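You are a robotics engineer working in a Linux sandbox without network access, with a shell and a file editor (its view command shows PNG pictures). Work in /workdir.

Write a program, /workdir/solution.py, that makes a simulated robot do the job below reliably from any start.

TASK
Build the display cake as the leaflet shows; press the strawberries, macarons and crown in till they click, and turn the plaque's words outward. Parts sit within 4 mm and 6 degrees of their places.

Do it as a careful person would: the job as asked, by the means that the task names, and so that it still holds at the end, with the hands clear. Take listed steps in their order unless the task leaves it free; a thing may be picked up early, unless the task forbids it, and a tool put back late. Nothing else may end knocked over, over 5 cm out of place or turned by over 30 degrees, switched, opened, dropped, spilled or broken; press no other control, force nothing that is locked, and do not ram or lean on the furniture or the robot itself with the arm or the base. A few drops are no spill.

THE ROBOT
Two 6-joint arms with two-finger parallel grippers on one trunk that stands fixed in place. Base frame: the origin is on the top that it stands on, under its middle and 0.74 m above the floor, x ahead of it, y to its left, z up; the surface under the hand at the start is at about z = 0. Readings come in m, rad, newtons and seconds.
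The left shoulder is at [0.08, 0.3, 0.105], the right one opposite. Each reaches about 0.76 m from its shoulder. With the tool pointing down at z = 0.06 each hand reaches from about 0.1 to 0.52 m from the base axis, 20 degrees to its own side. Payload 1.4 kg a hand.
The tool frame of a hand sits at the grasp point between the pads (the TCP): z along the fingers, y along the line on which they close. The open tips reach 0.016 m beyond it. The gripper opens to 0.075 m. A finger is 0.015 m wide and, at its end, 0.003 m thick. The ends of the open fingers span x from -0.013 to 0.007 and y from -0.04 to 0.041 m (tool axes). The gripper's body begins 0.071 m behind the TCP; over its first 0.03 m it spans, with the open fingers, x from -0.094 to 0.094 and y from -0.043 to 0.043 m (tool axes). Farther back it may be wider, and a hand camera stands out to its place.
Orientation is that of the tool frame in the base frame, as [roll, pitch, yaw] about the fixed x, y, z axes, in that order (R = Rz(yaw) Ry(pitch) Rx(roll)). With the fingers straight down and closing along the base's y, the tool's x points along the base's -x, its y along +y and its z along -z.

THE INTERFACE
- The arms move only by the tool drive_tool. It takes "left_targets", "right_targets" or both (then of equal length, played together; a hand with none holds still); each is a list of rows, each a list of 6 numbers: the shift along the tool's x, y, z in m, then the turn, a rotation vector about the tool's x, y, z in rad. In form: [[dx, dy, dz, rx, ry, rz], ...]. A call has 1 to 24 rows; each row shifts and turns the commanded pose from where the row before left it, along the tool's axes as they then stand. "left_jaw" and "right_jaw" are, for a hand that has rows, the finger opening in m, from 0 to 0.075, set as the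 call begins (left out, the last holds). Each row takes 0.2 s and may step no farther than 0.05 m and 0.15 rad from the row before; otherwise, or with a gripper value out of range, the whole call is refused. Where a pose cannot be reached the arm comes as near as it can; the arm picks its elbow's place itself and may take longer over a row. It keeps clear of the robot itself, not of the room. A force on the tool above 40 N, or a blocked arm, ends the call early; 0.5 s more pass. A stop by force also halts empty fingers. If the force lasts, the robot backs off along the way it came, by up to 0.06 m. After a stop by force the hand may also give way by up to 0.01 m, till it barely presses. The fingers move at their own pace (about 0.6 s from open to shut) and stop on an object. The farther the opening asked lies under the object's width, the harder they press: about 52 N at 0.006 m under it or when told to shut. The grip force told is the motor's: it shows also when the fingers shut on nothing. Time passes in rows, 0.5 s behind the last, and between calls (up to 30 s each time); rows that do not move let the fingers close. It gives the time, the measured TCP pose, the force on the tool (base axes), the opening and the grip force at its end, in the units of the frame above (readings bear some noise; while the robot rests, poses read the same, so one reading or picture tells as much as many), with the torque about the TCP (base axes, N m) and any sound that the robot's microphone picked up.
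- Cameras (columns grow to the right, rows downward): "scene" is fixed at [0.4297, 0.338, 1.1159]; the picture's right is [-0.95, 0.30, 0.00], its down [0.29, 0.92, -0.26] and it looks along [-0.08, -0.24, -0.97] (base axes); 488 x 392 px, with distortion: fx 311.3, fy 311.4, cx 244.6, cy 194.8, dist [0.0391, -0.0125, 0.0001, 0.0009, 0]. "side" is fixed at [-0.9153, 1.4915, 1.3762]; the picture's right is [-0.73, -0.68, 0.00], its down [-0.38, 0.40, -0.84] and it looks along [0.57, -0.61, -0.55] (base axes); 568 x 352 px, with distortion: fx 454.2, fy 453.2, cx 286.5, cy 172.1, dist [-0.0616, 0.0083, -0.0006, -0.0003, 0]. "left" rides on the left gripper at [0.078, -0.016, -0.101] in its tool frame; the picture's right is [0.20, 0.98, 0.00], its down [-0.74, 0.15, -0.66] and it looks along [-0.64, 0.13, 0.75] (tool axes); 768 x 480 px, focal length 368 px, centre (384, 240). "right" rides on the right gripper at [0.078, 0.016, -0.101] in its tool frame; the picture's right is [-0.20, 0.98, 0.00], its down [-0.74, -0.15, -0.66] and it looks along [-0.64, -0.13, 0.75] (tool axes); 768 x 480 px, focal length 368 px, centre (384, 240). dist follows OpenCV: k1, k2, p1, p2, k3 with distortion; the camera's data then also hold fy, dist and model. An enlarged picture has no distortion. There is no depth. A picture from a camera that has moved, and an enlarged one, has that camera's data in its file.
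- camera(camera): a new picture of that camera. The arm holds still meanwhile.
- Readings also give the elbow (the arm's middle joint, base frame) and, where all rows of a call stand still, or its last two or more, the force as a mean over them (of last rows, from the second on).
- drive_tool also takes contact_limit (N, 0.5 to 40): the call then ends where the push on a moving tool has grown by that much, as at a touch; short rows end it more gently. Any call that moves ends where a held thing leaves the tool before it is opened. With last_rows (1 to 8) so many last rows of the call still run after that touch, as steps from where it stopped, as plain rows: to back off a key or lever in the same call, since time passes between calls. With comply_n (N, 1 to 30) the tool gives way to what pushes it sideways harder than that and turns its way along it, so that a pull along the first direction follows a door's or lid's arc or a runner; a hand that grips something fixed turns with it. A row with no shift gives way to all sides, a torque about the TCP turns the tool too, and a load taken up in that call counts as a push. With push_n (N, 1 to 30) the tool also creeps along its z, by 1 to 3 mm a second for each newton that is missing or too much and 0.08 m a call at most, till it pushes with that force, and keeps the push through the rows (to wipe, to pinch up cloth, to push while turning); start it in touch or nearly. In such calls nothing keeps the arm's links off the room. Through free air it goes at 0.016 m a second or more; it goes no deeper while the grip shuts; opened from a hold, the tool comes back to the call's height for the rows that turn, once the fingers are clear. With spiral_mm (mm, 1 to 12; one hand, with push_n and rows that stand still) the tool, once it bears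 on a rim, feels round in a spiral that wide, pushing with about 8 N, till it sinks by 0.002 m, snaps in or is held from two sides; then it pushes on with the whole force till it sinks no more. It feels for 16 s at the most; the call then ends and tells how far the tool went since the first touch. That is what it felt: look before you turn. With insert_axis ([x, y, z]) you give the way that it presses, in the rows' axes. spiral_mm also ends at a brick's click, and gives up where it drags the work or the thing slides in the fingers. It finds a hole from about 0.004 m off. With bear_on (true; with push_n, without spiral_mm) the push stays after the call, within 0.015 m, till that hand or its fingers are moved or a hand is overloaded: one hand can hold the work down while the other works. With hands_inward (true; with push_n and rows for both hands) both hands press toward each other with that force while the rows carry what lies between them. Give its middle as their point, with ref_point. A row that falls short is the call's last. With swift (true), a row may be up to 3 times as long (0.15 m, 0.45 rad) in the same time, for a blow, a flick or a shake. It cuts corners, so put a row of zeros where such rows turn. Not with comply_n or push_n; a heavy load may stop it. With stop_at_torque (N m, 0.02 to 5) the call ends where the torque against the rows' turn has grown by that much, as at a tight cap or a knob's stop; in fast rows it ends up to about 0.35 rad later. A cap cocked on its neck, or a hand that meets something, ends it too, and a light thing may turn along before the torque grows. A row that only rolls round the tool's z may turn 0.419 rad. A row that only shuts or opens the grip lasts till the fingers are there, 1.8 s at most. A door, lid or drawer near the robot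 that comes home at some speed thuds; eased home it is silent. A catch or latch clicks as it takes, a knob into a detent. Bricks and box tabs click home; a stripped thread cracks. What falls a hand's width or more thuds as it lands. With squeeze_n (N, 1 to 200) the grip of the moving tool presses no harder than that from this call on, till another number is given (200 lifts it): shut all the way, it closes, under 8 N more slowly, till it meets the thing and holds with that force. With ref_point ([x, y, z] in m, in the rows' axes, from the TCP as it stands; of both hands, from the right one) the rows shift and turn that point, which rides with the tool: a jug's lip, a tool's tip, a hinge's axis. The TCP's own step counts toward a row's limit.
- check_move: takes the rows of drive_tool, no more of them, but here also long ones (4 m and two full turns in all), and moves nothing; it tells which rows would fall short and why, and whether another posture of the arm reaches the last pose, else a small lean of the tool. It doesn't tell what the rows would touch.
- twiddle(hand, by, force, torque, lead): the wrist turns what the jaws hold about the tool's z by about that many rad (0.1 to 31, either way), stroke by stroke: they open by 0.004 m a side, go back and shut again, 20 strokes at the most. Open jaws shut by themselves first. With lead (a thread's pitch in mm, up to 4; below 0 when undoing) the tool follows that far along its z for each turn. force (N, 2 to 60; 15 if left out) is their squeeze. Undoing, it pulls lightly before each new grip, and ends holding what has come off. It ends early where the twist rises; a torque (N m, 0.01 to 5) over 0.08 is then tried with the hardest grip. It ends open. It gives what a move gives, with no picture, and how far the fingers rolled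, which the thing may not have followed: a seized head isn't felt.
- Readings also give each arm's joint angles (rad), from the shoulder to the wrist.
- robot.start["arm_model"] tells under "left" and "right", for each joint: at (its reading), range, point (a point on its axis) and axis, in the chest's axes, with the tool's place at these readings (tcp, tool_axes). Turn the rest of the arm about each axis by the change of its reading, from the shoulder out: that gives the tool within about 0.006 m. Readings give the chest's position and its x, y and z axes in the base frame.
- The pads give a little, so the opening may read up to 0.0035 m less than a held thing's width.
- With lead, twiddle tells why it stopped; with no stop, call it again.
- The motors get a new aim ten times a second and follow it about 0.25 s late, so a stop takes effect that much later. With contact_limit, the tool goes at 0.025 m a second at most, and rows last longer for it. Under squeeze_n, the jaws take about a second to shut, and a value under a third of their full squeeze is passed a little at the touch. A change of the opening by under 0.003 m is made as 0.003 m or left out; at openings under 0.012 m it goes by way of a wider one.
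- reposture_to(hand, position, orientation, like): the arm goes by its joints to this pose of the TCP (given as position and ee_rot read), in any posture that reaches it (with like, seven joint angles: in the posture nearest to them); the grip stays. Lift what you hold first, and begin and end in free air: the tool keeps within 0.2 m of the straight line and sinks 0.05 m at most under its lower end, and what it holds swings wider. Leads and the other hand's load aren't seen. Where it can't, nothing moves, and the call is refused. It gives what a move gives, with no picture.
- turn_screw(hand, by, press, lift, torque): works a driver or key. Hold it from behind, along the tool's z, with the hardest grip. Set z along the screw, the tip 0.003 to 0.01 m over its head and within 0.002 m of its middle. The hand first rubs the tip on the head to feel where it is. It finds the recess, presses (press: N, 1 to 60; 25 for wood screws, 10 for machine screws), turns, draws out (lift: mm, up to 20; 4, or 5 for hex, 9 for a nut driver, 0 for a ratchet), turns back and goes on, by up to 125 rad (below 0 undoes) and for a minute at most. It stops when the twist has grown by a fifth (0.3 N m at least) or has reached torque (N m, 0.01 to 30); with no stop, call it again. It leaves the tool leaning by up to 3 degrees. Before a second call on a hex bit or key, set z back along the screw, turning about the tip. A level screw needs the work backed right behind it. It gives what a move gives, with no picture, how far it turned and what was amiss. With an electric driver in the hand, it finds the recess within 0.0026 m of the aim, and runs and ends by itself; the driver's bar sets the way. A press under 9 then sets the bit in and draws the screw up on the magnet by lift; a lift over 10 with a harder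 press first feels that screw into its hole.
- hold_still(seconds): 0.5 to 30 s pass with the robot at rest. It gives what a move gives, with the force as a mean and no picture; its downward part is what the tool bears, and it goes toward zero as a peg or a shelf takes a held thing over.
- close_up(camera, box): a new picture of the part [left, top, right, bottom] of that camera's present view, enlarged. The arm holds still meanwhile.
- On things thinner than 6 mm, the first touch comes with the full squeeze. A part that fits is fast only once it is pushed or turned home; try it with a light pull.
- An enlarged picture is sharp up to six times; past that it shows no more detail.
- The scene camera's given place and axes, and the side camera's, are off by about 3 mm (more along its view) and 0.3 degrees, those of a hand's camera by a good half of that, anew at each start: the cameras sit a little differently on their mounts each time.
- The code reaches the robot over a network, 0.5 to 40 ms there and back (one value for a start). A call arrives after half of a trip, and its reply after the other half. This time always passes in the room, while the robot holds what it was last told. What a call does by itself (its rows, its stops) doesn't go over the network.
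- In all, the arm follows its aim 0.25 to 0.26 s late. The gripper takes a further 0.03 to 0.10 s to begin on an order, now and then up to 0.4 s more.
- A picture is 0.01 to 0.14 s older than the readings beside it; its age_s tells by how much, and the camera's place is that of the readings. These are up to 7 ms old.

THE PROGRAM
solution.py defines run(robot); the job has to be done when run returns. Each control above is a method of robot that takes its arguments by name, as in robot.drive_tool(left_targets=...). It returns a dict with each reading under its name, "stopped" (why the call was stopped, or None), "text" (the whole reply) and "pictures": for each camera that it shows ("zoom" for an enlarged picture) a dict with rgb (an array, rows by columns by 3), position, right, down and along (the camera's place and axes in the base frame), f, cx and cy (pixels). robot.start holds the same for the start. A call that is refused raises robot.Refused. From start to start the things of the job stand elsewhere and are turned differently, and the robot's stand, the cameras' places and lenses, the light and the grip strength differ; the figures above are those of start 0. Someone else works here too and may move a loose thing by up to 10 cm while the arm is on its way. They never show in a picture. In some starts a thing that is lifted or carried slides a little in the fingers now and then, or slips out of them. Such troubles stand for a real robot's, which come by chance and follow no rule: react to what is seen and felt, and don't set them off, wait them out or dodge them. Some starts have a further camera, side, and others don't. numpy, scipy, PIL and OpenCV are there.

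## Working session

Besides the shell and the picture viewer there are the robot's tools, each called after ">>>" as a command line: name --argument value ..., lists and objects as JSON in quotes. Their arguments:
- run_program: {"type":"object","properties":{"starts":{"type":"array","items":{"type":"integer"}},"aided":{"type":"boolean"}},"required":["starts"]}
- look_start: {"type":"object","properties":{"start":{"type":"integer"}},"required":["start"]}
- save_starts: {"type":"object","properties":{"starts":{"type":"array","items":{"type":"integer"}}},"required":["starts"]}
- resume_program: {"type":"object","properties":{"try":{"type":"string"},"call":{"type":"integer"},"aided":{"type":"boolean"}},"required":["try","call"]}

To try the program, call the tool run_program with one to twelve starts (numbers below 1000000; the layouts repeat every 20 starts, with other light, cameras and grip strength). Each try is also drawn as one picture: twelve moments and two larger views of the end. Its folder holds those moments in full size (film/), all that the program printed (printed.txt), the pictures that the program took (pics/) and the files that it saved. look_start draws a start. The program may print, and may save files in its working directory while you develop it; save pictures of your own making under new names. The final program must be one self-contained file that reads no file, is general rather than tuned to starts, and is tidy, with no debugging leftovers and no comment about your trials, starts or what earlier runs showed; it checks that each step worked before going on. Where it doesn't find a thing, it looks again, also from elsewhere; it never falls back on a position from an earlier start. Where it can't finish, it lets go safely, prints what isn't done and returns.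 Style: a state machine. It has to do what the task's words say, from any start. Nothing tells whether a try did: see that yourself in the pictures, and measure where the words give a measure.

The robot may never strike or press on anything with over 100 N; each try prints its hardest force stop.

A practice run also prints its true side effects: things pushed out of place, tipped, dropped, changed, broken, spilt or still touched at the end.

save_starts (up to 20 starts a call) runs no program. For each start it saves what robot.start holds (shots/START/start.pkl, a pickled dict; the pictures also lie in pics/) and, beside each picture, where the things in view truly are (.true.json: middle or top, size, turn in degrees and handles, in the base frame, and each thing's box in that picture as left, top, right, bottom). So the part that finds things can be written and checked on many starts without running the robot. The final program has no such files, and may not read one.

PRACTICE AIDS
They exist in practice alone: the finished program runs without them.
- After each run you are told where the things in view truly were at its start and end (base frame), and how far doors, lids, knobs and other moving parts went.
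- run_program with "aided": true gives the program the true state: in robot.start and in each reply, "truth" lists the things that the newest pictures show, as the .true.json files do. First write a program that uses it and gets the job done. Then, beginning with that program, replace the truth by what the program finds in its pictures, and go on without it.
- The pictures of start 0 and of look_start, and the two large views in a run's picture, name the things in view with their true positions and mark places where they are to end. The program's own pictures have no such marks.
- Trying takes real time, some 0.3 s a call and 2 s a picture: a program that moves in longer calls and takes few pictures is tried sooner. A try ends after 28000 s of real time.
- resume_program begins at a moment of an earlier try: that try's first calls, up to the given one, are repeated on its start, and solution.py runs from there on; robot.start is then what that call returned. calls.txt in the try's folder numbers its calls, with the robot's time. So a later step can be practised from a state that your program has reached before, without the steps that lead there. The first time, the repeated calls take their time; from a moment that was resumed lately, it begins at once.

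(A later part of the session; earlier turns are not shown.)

```bash
cd /workdir && cat src/d_world.py src/e_arms.py
```

```text
# ---------------------------------------------------------------- what is known of the table

class Solid:
    """An obstacle: a box with half sizes (x, y, z) or a drum with (radius, half height), round a pose."""

    def __init__(self, pose, half, owner=None):
        self.local, self.half, self.owner = inverse(pose), np.array(half, float), owner
        extent = np.abs(pose[:3, :3]) @ (self.half if len(half) == 3 else self.half[[0, 0, 1]])
        self.low, self.high = pose[:3, 3] - extent, pose[:3, 3] + extent

    def distance(self, points):
        p = apply(self.local, points)
        if len(self.half) == 2:
            p = np.c_[np.hypot(p[:, 0], p[:, 1]), p[:, 2]]
        d = np.abs(p) - self.half
        return np.linalg.norm(np.maximum(d, 0), axis=1) + np.minimum(d.max(1), 0)


def slab(pose, x, y, z, owner=None):
    """A box obstacle from its extent, in millimetres, in a frame."""
    bounds = np.array([x, y, z]) / 1000
    return Solid(pose @ frame(p=bounds.mean(1)), np.ptp(bounds, axis=1) / 2, owner)


def post(pose, at, radius, low, high, owner=None):
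    """An upright drum obstacle, in millimetres, in a frame."""
    return Solid(pose @ frame(p=np.array([at[0], at[1], (low + high) / 2]) / 1000), (radius / 1000, (high - low) / 2000), owner)


def rod(a, b, radius):
    a, b = np.array(a), np.array(b)
    return Solid(axis_frame((a + b) / 2, b - a), (radius, np.linalg.norm(b - a) / 2))


def robot_solids():
    base = np.eye(4)
    solids = [post(base, (0, 0), 58, 0, 50), post(base, (0, 0), 45, 50, 125), rod((0, 0, 0.09), (-0.19, 0, 0.6), 0.035)]
    for y in (300, -300):
        solids += [slab(base, (20, 100), (y - 105, y + 105), (0, 8)), post(base, (60, y), 45, 0, 60)]
    return solids


def station_solids(pose):
    solids = [slab(pose, (-600, 700), (-900, 900), (-300, 0))]
    solids += [slab(pose, (-166, 114), sorted((160 * s, 420 * s)), (0, BOARD_TOP)) for s in (1, -1)]
    solids += [post(pose, at, radius, 0, top) for at, radius, top in BOSSES]
    x, y = PLAQUE_RACK
    return solids + [
        slab(pose, (x - 8, x + 8), (y - 22, y + 22), (0, RACK_TOP)),
        slab(pose @ frame(rot(1, np.radians(29.5)), [0.133, 0, 0]), (0, 200), (95, 525), (-20, 315)),  # leaflet
        slab(pose, (118, 335), (-188, 86), (0, 88)), slab(pose, (145, 320), (-130, 55), (0, 125)),  # carton
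        slab(pose, (165, 320), (-450, -205), (0, 45), "cloth"),
        slab(pose, (-900, 400), (-1200, -538), (0, 118)), slab(pose, (-250, 400), (-1200, -585), (0, 190)),  # counter
        slab(pose, (60, 400), (-1200, -575), (0, 420)), slab(pose, (335, 700), (-1200, -350), (0, 1000))]  # wall


def cake_solids(pose):
    solids = [slab(pose, (-160, 110), (-120, 120), (0, 8)), post(pose, (0, 0), 100, 0, CAKE_TOP, "cake"),
              slab(pose, (HOLDER_X - 8, HOLDER_X + 8), (-33, 33), (0, HOLDER_TOP), "cake")]
    solids += [post(pose, at, 13, 0, ROSETTE_TOP, "cake") for at in np.vstack([CHOCOLATE_ROSETTES, CREAM_ROSETTES])]
    return solids + [post(pose, at, 10.5, 0, SOCKET_TOP, "cake") for at in GOLD_SOCKETS]


def clearance(centres, radii, solids, enough=0.03):
    """For sets of spheres (..., n, 3): the least gap of each set to the solids, counted up to enough."""
    points = centres.reshape(-1, 3)
    r = np.broadcast_to(radii, centres.shape[:-1]).ravel()
    gaps = np.full(len(points), enough)
    low, high = (points - (r + enough)[:, None]).T.copy(), (points + (r + enough)[:, None]).T.copy()
    if len(points):
        least, most = low.min(1), high.max(1)
        for solid in solids:
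            if np.all(solid.low < most) and np.all(solid.high > least):
                near = np.nonzero((low[2] < solid.high[2]) & (low[1] < solid.high[1]) & (high[1] > solid.low[1])
                                  & (low[0] < solid.high[0]) & (high[0] > solid.low[0]))[0]
                if len(near):
                    gaps[near] = np.minimum(gaps[near], solid.distance(points[near]) - r[near])
    return gaps.reshape(centres.shape[:-1]).min(-1)


def part_solids(kind, pose, owner=None):
    if kind is PLAQUE:
        return [slab(pose, (-3, 3), (-28, 28), (0, 40), owner)]
    solids = [post(pose, (0, 0), *(1000 * d), owner) for d in kind.drums]
    if kind is TIER:
        solids += [post(pose, at, 9, TIER_TOP, PINK_TOP, owner) for at in PINK_ROSETTES]
    return solids


class Part:
    """A part on the table, in a hand (holder) or in its seat on the cake (seat)."""

    def __init__(self, kind, pose):
        self.kind, self.pose, self.seat, self.holder = kind, pose, None, None
        self.failures, self.words_known = 0, kind is not PLAQUE

    @property
    def middle(self):
        return apply(self.pose, self.kind.shape.centre)

    @property
    def loose(self):
        return self.seat is None and self.holder is None


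class Seat:
    """A place on the cake, the part that is in it, and whether that has clicked home."""

    def __init__(self, kind, x, y, z):
        self.kind, self.local = kind, frame(p=np.array([x, y, z]) / 1000)
        self.part, self.clicked, self.tried, self.given_up = None, False, False, False

    @property
    def done(self):
        return self.part is not None and (self.clicked or not self.kind.clicks)


class World:
    """The station, the cake with its seats, and the parts, in the base frame."""

    def __init__(self):
        self.station, self.cake, self.parts = None, None, []
        self.seats = [Seat(*entry) for entry in SEATS]

    def move_cake(self, pose):
        """The cake stands level on the table, under this pose; what is seated goes with it."""
        self.cake = frame(rot(2, yaw_of(pose)), pose[:3, 3] * [1, 1, 0])
        for part in self.parts:
            if part.seat is not None:
                part.pose = self.cake @ part.seat.local

    def fill(self, seat, part):
        seat.part, part.seat, part.pose = part, seat, self.cake @ seat.local

    def vacate(self, seat):
        seat.part.seat = None
        seat.part, seat.clicked = None, False

    def forget(self, part):
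        if part.seat is not None:
            self.vacate(part.seat)
        self.parts.remove(part)

    def ground(self):
        return [(STATION, self.station)]

    def bodies(self, without=None):
        return [(CAKE, self.cake)] + [(p.kind.shape, p.pose) for p in self.parts if p is not without and not p.holder]

    def solids(self, without=()):
        solids = robot_solids() + station_solids(self.station) + cake_solids(self.cake)
        solids += [solid for part in self.parts if not part.holder for solid in part_solids(part.kind, part.pose, part)]
        return [solid for solid in solids if not any(solid.owner is w or solid.owner == w for w in without)]

    def levels(self, points):
        """The height of the flat top under each point; NaN off the table and where the fixed things stand."""
        x, y = (1000 * apply(inverse(self.station), points)[..., k] for k in (0, 1))
        u, v = (1000 * apply(inverse(self.cake), points)[..., k] for k in (0, 1))
        level = np.where((np.abs(x + 26) < 140) & (np.abs(np.abs(y) - 290) < 130), BOARD_TOP, 0.0)
        level = np.where((np.abs(u + 25) < 135) & (np.abs(v) < 120), 8.0, level)
        level = np.where(np.hypot(u, v) < 100, CAKE_TOP, level)
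        outside = (np.abs(y) > 525) | (points[..., 0] < 0.0) | (x > np.where(y > -190, 135, 330))
        return np.where(outside, np.nan, level) / 1000

    def find_in_racks(self, views):
        """Add the thin parts, which show little from above, wherever no view speaks against one in its rack."""
        for kind, (x, y) in [(CANDLE, at) for at in CANDLE_BOSSES] + [(PLAQUE, PLAQUE_RACK)]:
            part = Part(kind, self.station @ frame(p=np.array([x, y, BOARD_TOP]) / 1000))
            if not any(self.contradicts(view, part, 0.6) for view in views):
                self.parts.append(part)

    def find_parts(self, view, kind):
        """Look through a view for parts of a kind that aren't known yet, in the seats tried and loose, and add them."""
        for seat in self.seats:
            if seat.kind is kind and seat.tried and seat.part is None and self.missing(kind):
                if self.in_seat(view, seat):
                    self.parts.append(Part(kind, None))
                    self.fill(seat, self.parts[-1])
        if self.missing(kind):
            votes = Evidence(view, self.ground(), self.bodies()).of(kind.colour).copy()
            for _ in range(8):
                sighting = self.next_sighting(view, kind, votes) if self.missing(kind) else None
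                if sighting is None:
                    break
                if sighting.distinct:
                    self.parts.append(Part(kind, sighting.pose))

    def in_seat(self, view, seat):
        """Whether a view shows a part upright in a seat."""
        kind, pose = seat.kind, self.cake @ seat.local
        sighting = recognise(view, kind, [pose], self.ground(), self.bodies(seat.part), (0.002,) * 3 + (0.04,) * 3, False, pose)
        off = difference(sighting.pose, pose) if sighting else np.ones(6)
        return np.linalg.norm(off[:3]) < 0.005 and np.linalg.norm(off[3:5]) < 0.12

    def contradicts(self, view, part, strength=0.3):
        """Whether a view shows that a part isn't where it is thought to be."""
        kind, bodies = part.kind, self.bodies(part)
        if view.depth(part.middle) < 0.05 or view.hidden(around(part.middle, kind.shape.radius / 2), bodies).mean() > 0.4:
            return False
        window = view.window(part.middle, 1.25 * kind.shape.radius + 0.004, 90)
        votes, area = Evidence(window, self.ground(), bodies).colours(kind, part.pose, 3)
        return votes.max() < -strength * area

    def missing(self, kind):
        return kind.count - sum(part.kind is kind for part in self.parts)

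    def resting_near(self, view, kind, pixel):
        """The coarse poses at rest of a part whose middle shows at a pixel."""
        poses = resting_poses(kind, np.zeros(3), 0.0, kind.rests)
        centres, found = np.array([apply(pose, kind.shape.centre) for pose in poses]), []
        for level in (0.0, BOARD_TOP / 1000, CAKE_TOP / 1000):
            places = np.array([view.on_level(pixel, level + centre[2]) for centre in centres])
            fits = np.abs(self.levels(places[:, None] + ring(0.008, 6)) - level) < 0.003
            found += [shifted(pose, place - centre) for pose, place, centre, ok in zip(poses, places, centres, fits.any(1)) if ok]
        return found

    def grounded(self, view, kind, pose):
        """A part's pose, drawn along the line of sight out of a top that it would be sunk into."""
        points, ray = apply(pose, kind.shape.points), view.eye - pose[:3, 3]
        sunk = np.percentile(np.nan_to_num(self.levels(points)) - points[:, 2], 97)
        return shifted(pose, ray * sunk / ray[2]) if 0.004 < sunk < 0.012 else pose

    def next_sighting(self, view, kind, votes):
        """Examine the largest patch of the kind's colour in the votes, and strike it out of them."""
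        rows, columns = np.nonzero(votes > 0.3)
        places = view.on_level(np.c_[columns, rows], 0.025)
        keep = np.isfinite(self.levels(places)) | (np.linalg.norm(places - self.cake[:3, 3], axis=1) < 0.14)
        if kind is CANDLE:
            keep &= apply(inverse(self.station), places)[:, 0] < 0.14
        rows, columns = rows[keep], columns[keep]
        if not len(rows):
            return None
        scale = view.f / np.median(view.depth(places[keep]))
        mask = np.zeros(votes.shape, np.float32)
        mask[rows, columns] = 1
        density = cv2.GaussianBlur(mask, (0, 0), 0.45 * kind.shape.radius * scale)
        pixel = np.array(np.unravel_index(density.argmax(), density.shape)[::-1])
        near = np.hypot(columns - pixel[0], rows - pixel[1]) < 0.8 * kind.shape.radius * scale
        if near.sum() < 15e-6 * scale ** 2:
            return None
        votes[rows[near], columns[near]] = 0
        poses = self.resting_near(view, kind, pixel)
        spread = resting(kind, 0.33 * kind.shape.radius)
        sighting = recognise(view, kind, poses, self.ground(), self.bodies(), spread) if poses else Sighting()
        if sighting.distinct:
            sighting.pose = self.grounded(view, kind, sighting.pose)
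            votes[cv2.dilate(np.uint8(view.paint([(kind.shape, sighting.pose)]) != UNKNOWN), np.ones((5, 5))) > 0] = 0
        return sighting


def resting(kind, shift=0.007):
    """How far a part that rests on the table may lie from a coarse guess."""
    return (shift, shift) + ((0.0005, 0.01, 0.01, 0.2) if kind is TIER else (0.002, 0.15, 0.15, 0.2))


# ---------------------------------------------------------------- the arms

FULL_OPENING = 0.075
MOST_LEAN = 0.45  # rad; a command farther beyond its joint counts as a blocked arm
COMPLIANCE = np.array([0, 0.8, 1.6, 5.0, 21.0, 15.0]) / 1000  # rad per N m, between a motor and its link
BACKLASH = np.array([2.4, 0.5, 0.2, 0.4, 0.5, 1.5]) / 1000
FRICTION = np.array([5.5, 7.5, 10.0, 7.5, 7.5, 7.0]) / 1000  # rad by which a moving joint trails its command
STIFFNESS = np.array([80.0, 80, 80, 10, 10, 10])  # N m per rad by which a command lies beyond its joint
LINK_MASSES = ((0, (0, 0, 0.13), 1.2, 1), (1, (0.12, 0, 0.05), 1.0, 2), (2, (0.04, 0, 0.03), 0.45, 3),
               (3, (-0.04, 0, -0.12), 0.9, 5))  # link, centre, kg, last joint that carries it
ERROR_SPREAD = np.array([30, 10, 10, 60, 45, 45] + [15, 12, 4] + [12, 12] + [2, 2, 2, 3, 3, 3]) / 1000


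class Trouble(Exception):
    """A step that didn't work."""


def downward_torques(frames, point):
    """The torques of the joints that match one newton pressing down at a point."""
    upper, fore, wrist, tool = frames
    centre = apply(wrist, [WRIST_LINK, 0, 0])
    axes = np.stack([0 * centre, upper[..., :3, 1], fore[..., :3, 1], wrist[..., :3, 1], wrist[..., :3, 2], tool[..., :3, 2]], -2)
    pivots = np.stack([centre, upper[..., :3, 3], fore[..., :3, 3], wrist[..., :3, 3], centre, centre], -2)
    return np.sum(axes * np.cross(point[..., None, :] - pivots, -UP), -1)


def gravity_torques(hand, q):
    frames = link_frames(hand, q)
    return sum(9.81 * mass * downward_torques(frames, apply(frames[link], middle)) * (np.arange(6) <= last)
               for link, middle, mass, last in LINK_MASSES)


def leaning(hand, q, point):
    """How far the commands must lie beyond the joints for each newton that a point of the tool presses down with."""
    frames = link_frames(hand, q)
    return downward_torques(frames, (frames[3] @ np.r_[point, 1])[..., :3]) / STIFFNESS


def rows_between(poses):
    steps = inverse(poses[:-1]) @ poses[1:]
    return np.c_[steps[:, :3, 3], rotvec(steps[:, :3, :3])]


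class Arm:
    """One arm: its readings, the errors of those readings, and what it holds.

    errors: six joint offsets, a shift and a tilt of the base, and a shift and a turn of the camera on its mount.
    Joint vectors are those of the links (reading plus error) unless they are named read or command.
    aim is where the command would take the links in free air; while touching, moves begin from there.
    retreat is the pose to which the tool can go straight back while it is among things.
    """

    def __init__(self, hand, start):
        self.hand = hand
        self.forget_errors()
        self.read_mount = inverse(read_tool(start, hand)) @ camera_pose(start["pictures"][hand])
        self.read = self.command = read_joints(start, hand)
        self.lead, self.heading = np.zeros(6), np.zeros(6)
        self.jaw, self.width, self.force = FULL_OPENING, FULL_OPENING, np.zeros(3)
        self.white, self.part, self.hold, self.touching, self.retreat = None, None, None, False, None
        self.update(start)
        self.aim = self.q

    def forget_errors(self):
        self.errors, self.base, self.sightings, self.calibrated = np.zeros(17), np.eye(4), [], False

    def update(self, reply):
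        read = joints_for(self.hand, read_tool(reply, self.hand))
        coarse = read_joints(reply, self.hand)
        self.read = read if np.all(np.abs(read - coarse) < 0.02) else coarse
        self.width, self.force = reply[self.hand + "_grip_width"], np.array(reply[self.hand + "_force"])

    def bent(self, read, heading):
        return read + COMPLIANCE * gravity_torques(self.hand, read) - BACKLASH * heading

    @property
    def q(self):
        return self.bent(self.read, self.heading) + self.errors[:6]

    @property
    def origin(self):
        return self.aim if self.touching else self.q

    @property
    def tool(self):
        return self.tool_at(self.q)

    @property
    def mount(self):
        return nudged(self.read_mount, self.errors[11:])

    @property
    def camera(self):
        return self.tool @ self.mount

    def tool_at(self, q):
        return self.base @ forward(self.hand, q)

    def joints(self, tool):
        return joints_for(self.hand, inverse(self.base) @ tool)

    def room(self, q):
        """How far (rad) joint vectors are from the limits, and from bringing the wrist over the base's axis."""
        wrist = apply(link_frames(self.hand, np.nan_to_num(q))[2], [WRIST_LINK, 0, 0]) - arm_base(self.hand)
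        radius = wrist[..., 0] * np.cos(q[..., 0]) + wrist[..., 1] * np.sin(q[..., 0])
        return np.fmin(joint_room(q - self.errors[:6]), 4 * (radius - 0.04))

    def spheres(self, q, opening, load=None):
        centres, radii = arm_spheres(self.hand, q, opening, load)
        return apply(self.base, centres), radii

    def load(self):
        return None if self.part is None else part_spheres(self.part.kind, self.hold)

    def sight(self, view, fit, pose):
        """Note that a thing whose pose is known was fitted in a view of this hand's camera."""
        spread = 4 * np.linalg.inv(fit.information + np.eye(6)) + np.diag([0.0005] * 3 + [0.002] * 3) ** 2
        weights = np.linalg.cholesky(np.linalg.inv(spread)).T
        self.sightings.append((self.bent(self.read, self.heading), inverse(view.pose) @ fit.pose, pose, weights))

    def calibrate(self):
        """Fit the errors to the sightings. Returns how far off each of them stays, in deviations."""
        bent = np.array([sighting[0] for sighting in self.sightings])

        def residuals(errors):
            self.errors, self.base = errors, frame(turn([errors[9], errors[10], 0]), errors[6:9])
            cameras = self.tool_at(bent + errors[:6]) @ self.mount
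            misses = [weights @ difference(camera @ seen, pose) for camera, (_, seen, pose, weights) in zip(cameras, self.sightings)]
            return np.concatenate(misses + [errors / ERROR_SPREAD])

        best = least_squares(residuals, self.errors, loss="soft_l1", f_scale=2.0, x_scale=ERROR_SPREAD).x
        return np.sqrt(np.mean(residuals(best)[:-len(best)].reshape(-1, 6) ** 2, 1))

    def commands(self, path):
        """The commanded joints that take the links along a path from where they are, against friction and sag."""
        q, commands = self.origin, [self.command]
        sag = self.bent(path, 0) - path - (self.bent(q, 0) - q)
        heading, lead, last = self.heading, self.lead, q
        for goal, bend in zip(path, sag):
            moves = np.abs(goal - last) > 0.0012
            heading = np.where(moves, np.sign(goal - last), heading)
            lead, last = np.where(moves, heading * FRICTION, lead), np.where(moves, goal, last)
            commands.append(self.command + goal - q - bend + lead - self.lead + BACKLASH * (heading - self.heading))
        return np.array(commands), heading, lead


def part_spheres(kind, pose):
    """Spheres (x, y, z, radius) that fill a part, carried by a pose."""
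    if kind is PLAQUE:
        spheres = [(0, y, z, 0.0035) for y in np.linspace(-0.025, 0.025, 6) for z in (0.003, 0.02, 0.037)]
    else:
        spheres = []
        for radius, low, high in kind.drums:
            r = min(radius, (high - low) / 2)
            for z in np.linspace(low + r, high - r, int(np.ceil((high - low) / (1.6 * r)))):
                count = int(np.clip(3 * (radius - r) / r, 6, 16))
                spheres += [(*p, r) for p in (ring(radius - r, count, z=z) if radius > r + 0.001 else [(0, 0, z)])]
    spheres = np.array(spheres)
    return np.c_[apply(pose, spheres[:, :3]), spheres[:, 3]]


class Body:
    """The robot: moves both arms and takes pictures."""

    def __init__(self, robot):
        self.robot = robot
        self.arms = {hand: Arm(hand, robot.start) for hand in HANDS}
        self.reply, self.clicks = robot.start, 0

    def other(self, arm):
        return self.arms[OTHER[arm.hand]]

    def note(self, reply):
        self.reply = self.listen(reply)
        for arm in self.arms.values():
            arm.update(reply)
        return reply

    def listen(self, reply):
        sounds = reply["text"].partition("heard:")[2].partition("\n")[0]
        self.clicks += "snap" in sounds or "click" in sounds
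        return reply

    def follow(self, paths, jaw=None):
        """Move arms along paths of joint vectors, one row for each. Returns why it was stopped, or None."""
        plans = {arm: arm.commands(np.asarray(path)) for arm, path in paths.items()}
        count = max(len(path) for path in paths.values())
        for first in range(0, count, 24):
            last, arguments = min(first + 24, count), {}
            for arm, (commands, _, _) in plans.items():
                chunk = commands[np.minimum(np.arange(first, last + 1), len(commands) - 1)]
                arguments[arm.hand + "_targets"] = rows_between(forward(arm.hand, chunk)).tolist()
                if jaw is not None and first == 0:
                    arguments[arm.hand + "_jaw"] = arm.jaw = float(np.clip(jaw, 0, FULL_OPENING))
            stopped = self.note(self.robot.drive_tool(**arguments))["stopped"]
            if stopped:
                break
        for arm, (commands, heading, lead) in plans.items():
            arm.command, arm.heading, arm.lead, arm.aim = commands[-1], heading, lead, paths[arm][-1]
            if stopped:
                arm.command, arm.lead, arm.aim = arm.read, np.zeros(6), arm.q
        return stopped

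    def bear_down(self, arm, point, forces):
        """Press straight down at a point of the tool with growing forces, till something clicks, then ease off.

        Returns the tool's pose at the most force.
        """
        rest, lean, clicks, deepest = arm.command, leaning(arm.hand, arm.q, point), self.clicks, arm.tool
        most = min(MOST_LEAN / np.abs(lean).max(), *np.where(lean > 0, JOINT_HIGH - rest, rest - JOINT_LOW) / (np.abs(lean) + 1e-9))
        for force in sorted({min(force, most) for force in forces}) + [0.0]:
            if self.clicks > clicks and force:
                continue
            goal = rest + force * lean
            commands = np.linspace(arm.command, goal, int(np.abs(goal - arm.command).max() / 0.04) + 3)
            reply = self.note(self.robot.drive_tool(**{arm.hand + "_targets": rows_between(forward(arm.hand, commands)).tolist()}))
            arm.command, deepest = goal, arm.tool if force else deepest
            if reply["stopped"]:
                arm.command, arm.lead, arm.aim = arm.read, np.zeros(6), arm.q
                break
        return deepest

    def rows(self, arm, corners, step):
        """Joint vectors along straight joint moves through the corners, eased at each, at most step (m) apart."""
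        rows, start = [], arm.origin
        for corner in corners:
            fine = rows_between(arm.tool_at(np.linspace(start, corner, 21)))
            length = 20 * max(np.linalg.norm(fine[:, :3], axis=1).max(), np.linalg.norm(fine[:, 3:], axis=1).max() / 3)
            strides = np.ones(1)
            while length * strides.max() / strides.sum() > step:
                ramp = np.arange(1, len(strides) + 2)
                strides = np.minimum(np.minimum(ramp, 0.8 * ramp[::-1]), 2.4)
            rows += list(start + np.outer(np.cumsum(strides) / strides.sum(), corner - start))
            start = corner
        return np.array(rows)

    def travel(self, routes, jaw=None):
        """Move arms through free air, each along its list of corners."""
        stopped = self.follow({arm: self.rows(arm, corners, 0.038) for arm, corners in routes.items()}, jaw)
        if stopped:
            raise Trouble("stopped on the way: " + stopped)

    def line(self, arm, goal, step=0.012, jaw=None):
        """Move a tool straight to a pose, gently at the end."""
        start = arm.tool_at(arm.origin)
        change = difference(goal, start)
        count = int(max(np.linalg.norm(change[:3]), np.linalg.norm(change[3:]) / 6) / step) + 1
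        shares = np.r_[np.arange(1, count) / count, 1 - 0.25 / count, 1] if count > 1 else [1.0]
        path = arm.joints(np.array([nudged(start, change * share) for share in shares]))
        if np.any(arm.room(path) < -0.03):
            raise Trouble("a straight move is out of reach")
        stopped = self.follow({arm: path}, jaw)
        if stopped:
            raise Trouble("stopped in a straight move: " + stopped)

    def settle(self, arm, goal, tolerance=0.0008, tries=3):
        """Nudge a tool until it is at a pose. Returns the distance that is left."""
        for _ in range(tries):
            if np.linalg.norm(arm.tool[:3, 3] - goal[:3, 3]) < tolerance:
                break
            self.line(arm, goal, 0.006)
        return np.linalg.norm(arm.tool[:3, 3] - goal[:3, 3])

    def touch(self, arm):
        """From here on the tool may bear on something, so moves count from its aim, not from where it is."""
        arm.touching, arm.aim = True, arm.q

    def withdraw(self, arm):
        """Draw a tool straight back to its retreat, if it has one."""
        retreat, arm.retreat = arm.retreat, None
        try:
            if retreat is not None:
                self.line(arm, retreat)
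        finally:
            arm.touching = False

    def grip(self, arm, opening):
        """Set the jaws while the arm holds still."""
        arm.jaw = float(np.clip(opening, 0, FULL_OPENING))
        return self.note(self.robot.drive_tool(**{arm.hand + "_targets": [[0.0] * 6], arm.hand + "_jaw": arm.jaw}))

    def picture(self, camera, pose=None, points=None):
        """A new picture; with the camera's pose and some points, an enlarged one that shows these points."""
        if points is None:
            return self.listen(self.robot.camera(camera=camera))["pictures"][camera]
        whole = self.robot.start["pictures"][camera]
        size = np.array(whole["rgb"].shape[1::-1])
        local = apply(inverse(pose), points)
        pixels = local[:, :2] / np.maximum(local[:, 2:], 0.02) * whole["f"] + [whole["cx"], whole["cy"]]
        low, high = np.clip(pixels.min(0), 0, size), np.clip(pixels.max(0), 0, size)
        half = size / 2 * np.clip(((high - low) / size).max(), 1 / 6, 0.98)
        middle = np.clip((low + high) / 2, half, size - half)
        box = [int(k) for k in np.r_[middle - half, middle + half]]
        return self.listen(self.robot.close_up(camera=camera, box=box))["pictures"]["zoom"]

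    def hand_view(self, arm, points=None):
        picture = self.picture(arm.hand, arm.camera, points)
        pose = arm.camera @ inverse(arm.read_mount) @ inverse(forward(arm.hand, arm.read)) @ camera_pose(picture)
        return View(picture, pose, arm.white, hand_bodies(arm.tool, arm.width))
```

```bash
cd /workdir && cat src/f_planning.py
```

```text
# ---------------------------------------------------------------- planning

JOINT_COST = np.array([0.45, 0.45, 0.4, 0.28, 0.2, 0.14])
LINKS = sum(len(spheres) for spheres in LINK_SPHERES)


def sphere_gaps(centres, radii, other_centres, other_radii):
    """For sets of spheres (..., n, 3): the least gap of each set to one other set."""
    points = centres.reshape(-1, 3)
    r = np.broadcast_to(radii, centres.shape[:-1]).ravel()
    reach = (other_radii.max() + 0.04 + r)[:, None]
    near = np.nonzero(np.all((points > other_centres.min(0) - reach) & (points < other_centres.max(0) + reach), 1))[0]
    gaps = np.full(len(points), 0.04)
    for batch in np.array_split(near, len(near) // 20000 + 1):
        if len(batch):
            gaps[batch] = (cdist(points[batch], other_centres) - other_radii).min(1) - r[batch]
    return gaps.reshape(centres.shape[:-1]).min(-1)


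class Space:
    """The free space of one arm, with a given opening and load, among solids and beside the other arm."""

    def __init__(self, arm, solids, opening, load=None, other=None):
        self.arm, self.solids, self.opening, self.load = arm, solids, opening, load
        self.other = other and other.spheres(other.q, other.width, other.load())

    def gaps(self, q, enough=0.03):
        """The clearance at joint vectors; negative too where they are out of reach. The links keep 1 cm more."""
        q = np.asarray(q)
        gaps, valid = np.full(q.shape[:-1], -1.0), self.arm.room(q) > 0
        if valid.any():
            centres, radii = self.arm.spheres(q[valid], self.opening, self.load)
            padded = radii + 0.01 * (np.arange(len(radii)) >= len(radii) - LINKS)
            gap = clearance(centres, padded, self.solids, enough)
            shoulder = np.broadcast_to(arm_base(self.arm.hand), (len(centres), 1, 3))
            trunk = np.concatenate([centres[:, -LINKS:3 - LINKS], shoulder], 1)
            own = np.linalg.norm(centres[:, :-LINKS, None] - trunk[:, None], axis=-1) - radii[:-LINKS, None] - 0.052
            gap = np.minimum(gap, own.min((1, 2)))
            gaps[valid] = gap if self.other is None else np.minimum(gap, sphere_gaps(centres, padded, *self.other))
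        return gaps

    def route(self, start, goal, margin=0.018):
        """Corners of a joint path that keeps a margin, except near ends that don't; None where none is found."""
        ends = np.array([start, goal])
        end_gaps, end_points = np.minimum(self.gaps(ends, margin + 0.01), margin), self.arm.tool_at(ends)[:, :3, 3]
        end_room = np.minimum(self.arm.room(ends), 0.02)

        def free(q):
            away = np.linalg.norm(self.arm.tool_at(q)[:, None, :3, 3] - end_points, axis=-1)
            needed = np.minimum((end_gaps - 0.002 + 0.2 * away).min(1), margin)
            return (self.gaps(q, margin + 0.01) >= needed) & (self.arm.room(q) >= end_room.min() - 0.005)

        def passable(a, b):
            return free(np.linspace(a, b, int(np.abs((b - a) * JOINT_COST).sum() / 0.018) + 3)[1:-1]).all()

        if passable(start, goal):
            return [goal]
        rng = np.random.default_rng(0)
        raised = np.concatenate([self.arm.joints(shifted(self.arm.tool_at(ends), UP * z)) for z in (0.03, 0.06, 0.1, 0.15)])
        for count in (150, 500):
            along = start + rng.choice([0, 0, 0.3, 0.5, 0.7, 1, 1], (count, 1)) * (goal - start)
            scatter = rng.normal(size=(count, 6)) * rng.uniform(0.02, 0.16, (count, 1)) / JOINT_COST
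            nodes = np.vstack([raised[np.isfinite(raised).all(1)], along + scatter - [0, 0.1, 0.1, 0, 0, 0]])
            nodes = np.vstack([ends, nodes[free(nodes)]])
            lengths, checked = cdist(nodes * JOINT_COST, nodes * JOINT_COST) ** 1.15 + 0.05, set()
            lengths[0, 1] = lengths[1, 0] = 0
            for _ in range(count):
                before = dijkstra(lengths, indices=1, return_predecessors=True)[1]
                if before[0] < 0:
                    break
                chain = [0]
                while chain[-1] != 1:
                    chain.append(before[chain[-1]])
                for i, j in zip(chain, chain[1:]):
                    if (i, j) not in checked and not passable(nodes[i], nodes[j]):
                        lengths[i, j] = lengths[j, i] = 0
                        break
                    checked.add((i, j))
                else:
                    return list(nodes[chain[1:]])
        return None


def viewpoints(arm, point, distances, count=3000):
    """Joint vectors, within reach, from which the hand's camera sees a point just above the fingertips."""
    rng = np.random.default_rng(1)
    R = rot(2, rng.uniform(0, 2 * np.pi, count)) @ rot(1, rng.uniform(2.1, 3.1, count)) @ rot(2, rng.uniform(0, 2 * np.pi, count))
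    cameras = frame(R @ rot(0, -0.3), point - R[:, :, 2] * rng.uniform(*distances, (count, 1)))
    q = arm.joints(cameras @ inverse(arm.mount))
    return q[arm.room(q) > 0.15]


FINGERTIP, JAW_SLACK, HOVER, STANDOFF = 0.0155, 0.013, 0.045, 0.05
HANDOVER_COST, REGRIP_COST = 3.5, 18.0
# How awkward it is to place a part at each hold angle, in degrees. At -40 the camera looks along its axis.
AWKWARDNESS = ((-180, 40), (-105, 12), (-70, 8), (-40, 8), (-15, 4), (0, 1), (12, 0), (30, 0), (50, 1), (70, 3.5), (95, 9), (180, 40))


def hold_angle(hold):
    """The angle from the fingers to a held part's foot; positive where the foot points to the camera's side."""
    return np.arctan2(-hold[..., 0, 2], -hold[..., 2, 2])


def flipped(kind, pose):
    return pose @ frame(rot(0, np.pi), [0, 0, kind.low + kind.high])


def alike(kind, pose, count=36):
    """The poses, over turns about its axis, that leave a part the same."""
    count = {TIER: 4, PLAQUE: 1}.get(kind, count)
    return pose @ frame(rot(2, 2 * np.pi * np.arange(count) / count))


def nearest_tool(kind, pose, hold, tool):
    """Of the tool poses that give a hold on a part at a pose, the one that is turned least from a given one."""
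    tools = alike(kind, pose, 720) @ inverse(hold)
    return tools[np.argmax(np.einsum("nij,ij->n", tools[:, :3, :3], tool[:3, :3]))]


class Holds:
    """Ways to hold a part: its poses in the tool's frame, the widths of the grip, their firmness, their ease for placing."""

    def __init__(self, kind, poses, widths, firmness):
        self.kind, self.poses, self.widths, self.firmness = kind, np.array(poses), np.array(widths), np.array(firmness)
        angles = np.degrees(hold_angle(self.poses))
        self.ease = -np.interp(np.abs(angles) + 12 if kind is TIER else angles, *zip(*AWKWARDNESS))

    def tools(self, pose):
        """Tool poses (hold, turn) for a part at a pose."""
        return alike(self.kind, pose)[None] @ inverse(self.poses)[:, None]


@functools.cache
def all_holds(kind):
    """The holds in which nothing but the pads meets the part."""
    found, solids = [], part_solids(kind, np.eye(4))
    depths = ((0.004, -2.5), (0.0065, -1.0), (0.011, 0.0)) if kind in (PILLAR, CANDLE, PLAQUE) else ((0.0065, -1.0), (0.011, 0.0))
    for (z, width, spin), (depth, firmness) in itertools.product(kind.grips, depths):
        spheres = hand_spheres("left", width + 0.002)
        for angle in np.radians(np.arange(-180, 180, 10)):
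            R = rot(1, angle + np.pi) @ rot(2, spin)
            pose = frame(R, [0.0015 - 0.4 * depth, 0, FINGERTIP - depth] - R[:, 2] * z)
            if clearance(apply(inverse(pose), spheres[:, :3]), spheres[:, 3], solids) > -0.0003:
                found.append((pose, width, firmness - 4 * (width > 0.05)))
    return Holds(kind, *zip(*found))


def held(arm):
    """The hold that an arm has now; for a reversible part, either way up."""
    kind = arm.part.kind
    poses = [arm.hold] + [flipped(kind, arm.hold)] * kind.reversible
    return Holds(kind, poses, [arm.width + 0.002] * len(poses), [0.0] * len(poses))


def gap_merit(gaps):
    return -np.interp(gaps, [-0.004, 0, 0.002, 0.004, 0.007, 0.012], [40, 12, 6, 2.5, 0.8, 0])


def room_merit(room):
    return -np.interp(room, [0, 0.1, 0.3], [4, 1, 0])


def rate_descents(arm, holds, tools, solids, wanted=True, least=0.0015):
    """The merit of coming straight down to each tool pose with the jaws a little open; -inf where it can't be done."""
    merits = np.full(tools.shape[:2], -np.inf)
    q = arm.joints(np.stack([shifted(tools, UP * z) for z in (0, 0.008, 0.02, HOVER)]))
    room = arm.room(q).min(0)
    for width in np.unique(holds.widths):
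        chosen = (room > 0.04) & ((holds.widths == width) & wanted)[:, None]
        space, gaps = Space(arm, solids, width + JAW_SLACK), np.where(chosen, 0.012, -1.0)
        for step, spare in zip(q, (0, 0.0005, 0.001, 0.003)):
            chosen = gaps > least
            gaps[chosen] = np.minimum(gaps[chosen], space.gaps(step[chosen], 0.015) - spare)
        chosen = gaps > least
        merits[chosen] = (gap_merit(gaps) + room_merit(room) - 1.5 * (1 + tools[..., 2, 2]))[chosen]
    return merits


class Plan:
    """A tool pose for an arm, with the hold that it gives on a part and the merit of going there."""

    def __init__(self, merit=-np.inf, arm=None, tool=None, hold=None, width=None, **details):
        self.merit, self.arm, self.tool, self.hold, self.width = merit, arm, tool, hold, width
        self.__dict__.update(details)

    def __bool__(self):
        return bool(np.isfinite(self.merit))


def best_of(plans):
    return max(plans, key=lambda plan: plan.merit, default=Plan())


def meetings(giver, kind, poses, width, merits):
    """Plans for the other hand to pinch a part that lies at one of the poses; their tools are in the giver's frame.

    merits tell what each of the kind's holds is worth to that hand.
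    """
    holds, plans = all_holds(kind), []
    for i, pose in itertools.product(np.argsort(-merits)[:30], poses):
        if merits[i] > best_of(plans).merit - 3:
            tools = alike(kind, pose, 24) @ inverse(holds.poses[i])
            gaps = np.full(len(tools), 0.04)
            for back, retreat in ((0, None), (0, 0.0), (0.012, None), (0.03, None), (0, 0.015), (0, 0.035)):
                giving = hand_spheres(giver, width + (-0.002 if retreat is None else JAW_SLACK))
                taking = hand_spheres(OTHER[giver], holds.widths[i] + (JAW_SLACK if retreat is None else 0))
                gaps = np.minimum(gaps, sphere_gaps(apply(tools @ frame(p=-back * UP), taking[:, :3]), taking[:, 3],
                                                    giving[:, :3] - (retreat or 0) * UP, giving[:, 3]))
                tools, gaps = tools[gaps > 0.001], gaps[gaps > 0.001]
            plans += [Plan(merits[i] + gap_merit(gap), None, tool, holds.poses[i], holds.widths[i]) for tool, gap in zip(tools, gaps)]
    return plans


class Prospects:
    """What each hold of a kind is worth to each arm on the way to a seat.

    A part goes there directly, by way of the other hand, or after being set down and gripped anew.
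    Handovers count as hoped for until best() needs to know.
    """

    def __init__(self, kind, direct):
        self.kind, self.direct, self.hoped, self.known = kind, direct, {}, set()
        for hand, merits in direct.items():
            passed = -REGRIP_COST if kind is TIER else direct[OTHER[hand]].max() - HANDOVER_COST
            self.hoped[hand] = np.maximum(merits, max(passed, -REGRIP_COST))

    def best(self, hand, merits):
        """The hold whose prospect and given merit add up to the most, and that sum."""
        holds, hoped, direct = all_holds(self.kind), self.hoped[hand], self.direct[hand]
        while True:
            i = np.argmax(hoped + merits)
            if (hand, i) in self.known or hoped[i] <= max(direct[i], -REGRIP_COST) or not np.isfinite(merits[i]):
                return i, hoped[i] + merits[i]
            poses = [holds.poses[i]] + [flipped(self.kind, holds.poses[i])] * self.kind.reversible
            meeting = best_of(meetings(hand, self.kind, poses, holds.widths[i], self.direct[OTHER[hand]] + holds.firmness))
            hoped[i] = max(direct[i], meeting.merit - HANDOVER_COST, -REGRIP_COST)
            self.known.add((hand, i))


class Planner:
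    """Chooses how to pick, hand over, place, press and set down."""

    def __init__(self, body, world):
        self.body, self.world = body, world

    def placing_merits(self, arm, kind, seats):
        """For each hold of a kind, the merit of the best way to place it in one of the seats."""
        holds, solids = all_holds(kind), self.world.solids()
        rated = [rate_descents(arm, holds, holds.tools(self.world.cake @ seat.local), solids, holds.ease > -12) for seat in seats]
        return holds.ease + np.max(rated, (0, 2))

    def prospects(self, kind, seats):
        return Prospects(kind, {hand: self.placing_merits(arm, kind, seats) for hand, arm in self.body.arms.items()})

    def pick(self, part, arm, prospects, least=0.0015, turn_cost=0.0):
        kind, plans = part.kind, []
        holds, solids = all_holds(kind), self.world.solids([part])
        for pose in [part.pose] + [flipped(kind, part.pose)] * kind.reversible:
            tools = holds.tools(pose)
            merits = rate_descents(arm, holds, tools, solids, least=least) + holds.firmness[:, None]
            merits -= turn_cost * np.sqrt(np.maximum(3 - np.einsum("...ij,ij", tools[..., :3, :3], arm.tool[:3, :3]), 0))
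            i, merit = prospects.best(arm.hand, merits.max(1))
            plans.append(Plan(merit - 3 * part.failures, arm, tools[i, merits[i].argmax()], holds.poses[i], holds.widths[i],
                              part=part, least=least))
        return best_of(plans)

    def descent(self, arm, poses, least=0.0015):
        """The best way for an arm to lower what it holds to one of some poses; index tells to which."""
        holds, solids, plans = held(arm), self.world.solids(), []
        for index, pose in enumerate(poses):
            tools = holds.tools(pose)
            merits = rate_descents(arm, holds, tools, solids, least=least)
            merits -= np.nan_to_num(np.linalg.norm((arm.joints(tools) - arm.q) * JOINT_COST, axis=-1)) - holds.ease[:, None]
            i, k = np.unravel_index(merits.argmax(), merits.shape)
            plans.append(Plan(merits[i, k], arm, tools[i, k], holds.poses[i], holds.widths[i], index=index))
        return best_of(plans)

    def place(self, arm, seats, least=0.0015):
        return self.descent(arm, [self.world.cake @ seat.local for seat in seats], least)

    def free_spots(self, arm, radius):
        """Level spots on an arm's side of the table, far from other things and from each other."""
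        world = self.world
        grid = np.stack(np.meshgrid(np.arange(-0.2, 0.1, 0.02), SIDE[arm.hand] * np.arange(0.17, 0.47, 0.02), 0.0), -1)
        spots = apply(world.station, grid.reshape(-1, 3))
        levels = world.levels(spots[:, None] + ring(radius + 0.01, 8))
        reach = np.linalg.norm((spots - arm_base(arm.hand))[:, :2], axis=1)
        spots = (spots + levels[:, :1] * UP)[(np.ptp(levels, axis=1) < 0.001) & (reach > 0.16) & (reach < 0.42)]
        things = [solid for solid in world.solids() if solid.high[2] > 0.015]
        gaps, chosen = clearance(spots[:, None] + 0.015 * UP, np.array([radius]), things, 0.06), []
        for spot, gap in zip(spots[np.argsort(-gaps)], np.sort(-gaps)):
            if gap < 0 and all(np.linalg.norm(spot - other) > 0.05 for other in chosen):
                chosen.append(spot)
        return chosen[:4]

    def set_down(self, arm, prospects):
        """A way to lay what an arm holds where it can be gripped better, or at least safely; pose is where it will rest."""
        kind, plans = arm.part.kind, []
        rests = [tilt for tilt in kind.rests if tilt > 1 or kind not in (PILLAR, CANDLE, PLAQUE)]
        as_held = [abs(hold_angle(arm.hold))]
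        for tilts, lift in ((rests, 0.0), (rests, 0.008), (as_held, 0.002), (as_held, 0.012)):
            for spot in self.free_spots(arm, kind.shape.radius):
                for pose in resting_poses(kind, spot, spot[2], tilts)[::2]:
                    plan = self.descent(arm, [shifted(pose, UP * lift)])
                    if plan:
                        again = best_of(self.pick(Part(kind, pose), other, prospects) for other in self.body.arms.values())
                        plan.merit, plan.pose = plan.merit + 2 * max(again.merit, -30), pose
                        plans.append(plan)
                if len(plans) > 4:
                    break
            if plans:
                break
        return best_of(plans)

    def meetings(self, giver, seats):
        """The meetings for what an arm holds, best first; the taker's camera should see the part as it comes."""
        taker, kind = self.body.other(giver), giver.part.kind
        merits = self.placing_merits(taker, kind, seats) + all_holds(kind).firmness
        plans = sorted(meetings(giver.hand, kind, held(giver).poses, giver.width + 0.002, merits), key=lambda plan: -plan.merit)[:40]
        points = apply(giver.hold, kind.shape.points[::len(kind.shape.points) // 40 + 1])
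        for plan in plans:
            eye = (plan.tool @ frame(p=-STANDOFF * UP) @ taker.mount)[:3, 3]
            plan.merit -= 5 * screened(eye, points, hand_bodies(np.eye(4), giver.width)).mean()
        return sorted(plans, key=lambda plan: -plan.merit)

    def handover(self, giver, seats):
        """A way to pass a part to the other hand; stand is the giver's joint vector for it."""
        taker, solids, plans = self.body.other(giver), self.world.solids(), []
        rng = np.random.default_rng(2)
        places = rng.uniform((0.2, -0.12, 0.15), (0.42, 0.12, 0.32), (12000, 3))
        tools = frame(Rotation.from_quat(rng.normal(size=(len(places), 4))).as_matrix(), places)
        stands = giver.joints(np.stack([tools, tools @ frame(p=-STANDOFF * UP)]))
        room = giver.room(stands).min(0)
        tools, stands, room = tools[room > 0.15], stands[:, room > 0.15], room[room > 0.15]
        for meeting in self.meetings(giver, seats)[:10]:
            q = taker.joints(np.stack([tools @ meeting.tool, tools @ meeting.tool @ frame(p=-STANDOFF * UP)]))
            least = np.minimum(room, taker.room(q).min(0))
            merits = np.where(least > 0.15, 2 * room_merit(least / 1.5) - 8 * (tools[:, 2, 3] - 0.15), -np.inf)
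            merits -= np.linalg.norm((stands[0] - giver.q) * JOINT_COST, axis=1)
            for i in np.argsort(-merits)[:25]:
                if not np.isfinite(merits[i]):
                    break
                giving, taking = giver.spheres(stands[0, i], FULL_OPENING), taker.spheres(q[0, i], FULL_OPENING)
                apart = min(sphere_gaps(a[0][-LINKS:], a[1][-LINKS:], *b) for a, b in ((giving, taking), (taking, giving)))
                free = min(Space(arm, solids, FULL_OPENING).gaps(at).min() for arm, at in ((giver, stands[:, i]), (taker, q[:, i])))
                if min(apart, free) > 0.025:
                    plans.append(Plan(meeting.merit + merits[i], taker, tools[i] @ meeting.tool, meeting.hold, meeting.width,
                                      stand=stands[0, i]))
                    break
        return best_of(plans)

    def press(self, arm, seat):
        """A way to press a seated part down with the shut fingertips; point is where they touch it, in the tool's frame."""
        top = apply(self.world.cake @ seat.local, [0, 0, seat.kind.high if seat.kind is not CROWN else 0.012])
        yaw, tilt, roll = (a.ravel() for a in np.meshgrid(np.arange(24) * np.pi / 12, np.arange(0, 1.2, 0.1), np.arange(12) * np.pi / 6))
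        R = rot(2, yaw) @ rot(1, np.pi - tilt) @ rot(2, roll)
        points = np.c_[0.001 - 0.0045 * np.clip(R[:, 2, 0] / 0.15, -1, 1), -0.002 * np.clip(R[:, 2, 1] / 0.15, -1, 1),
                       np.full(len(R), FINGERTIP)]
        tools = frame(R, top - np.einsum("nij,nj->ni", R, points))
        q = arm.joints(np.stack([tools, shifted(tools, UP * 0.025)]))
        lean = 28 * leaning(arm.hand, np.nan_to_num(q[0]), points.mean(0))
        room = np.minimum(arm.room(q).min(0), arm.room(q[0] + lean) + 0.05)
        gaps = np.full(len(R), -1.0)
        gaps[room > -0.2] = Space(arm, self.world.solids([seat.part]), 0.0).gaps(q[:, room > -0.2]).min(0)
        merits = gap_merit(gaps / 1.5) + room_merit(room) + 20 * np.minimum(room, 0) - 2 * tilt - 10 * np.abs(lean[:, 3:]).max(1)
        merits = np.where(gaps > 0.003, merits - np.linalg.norm((q[0] - arm.q) * JOINT_COST, axis=1), -np.inf)
        i = merits.argmax()
        return Plan(merits[i], arm, tools[i], point=points[i])
```

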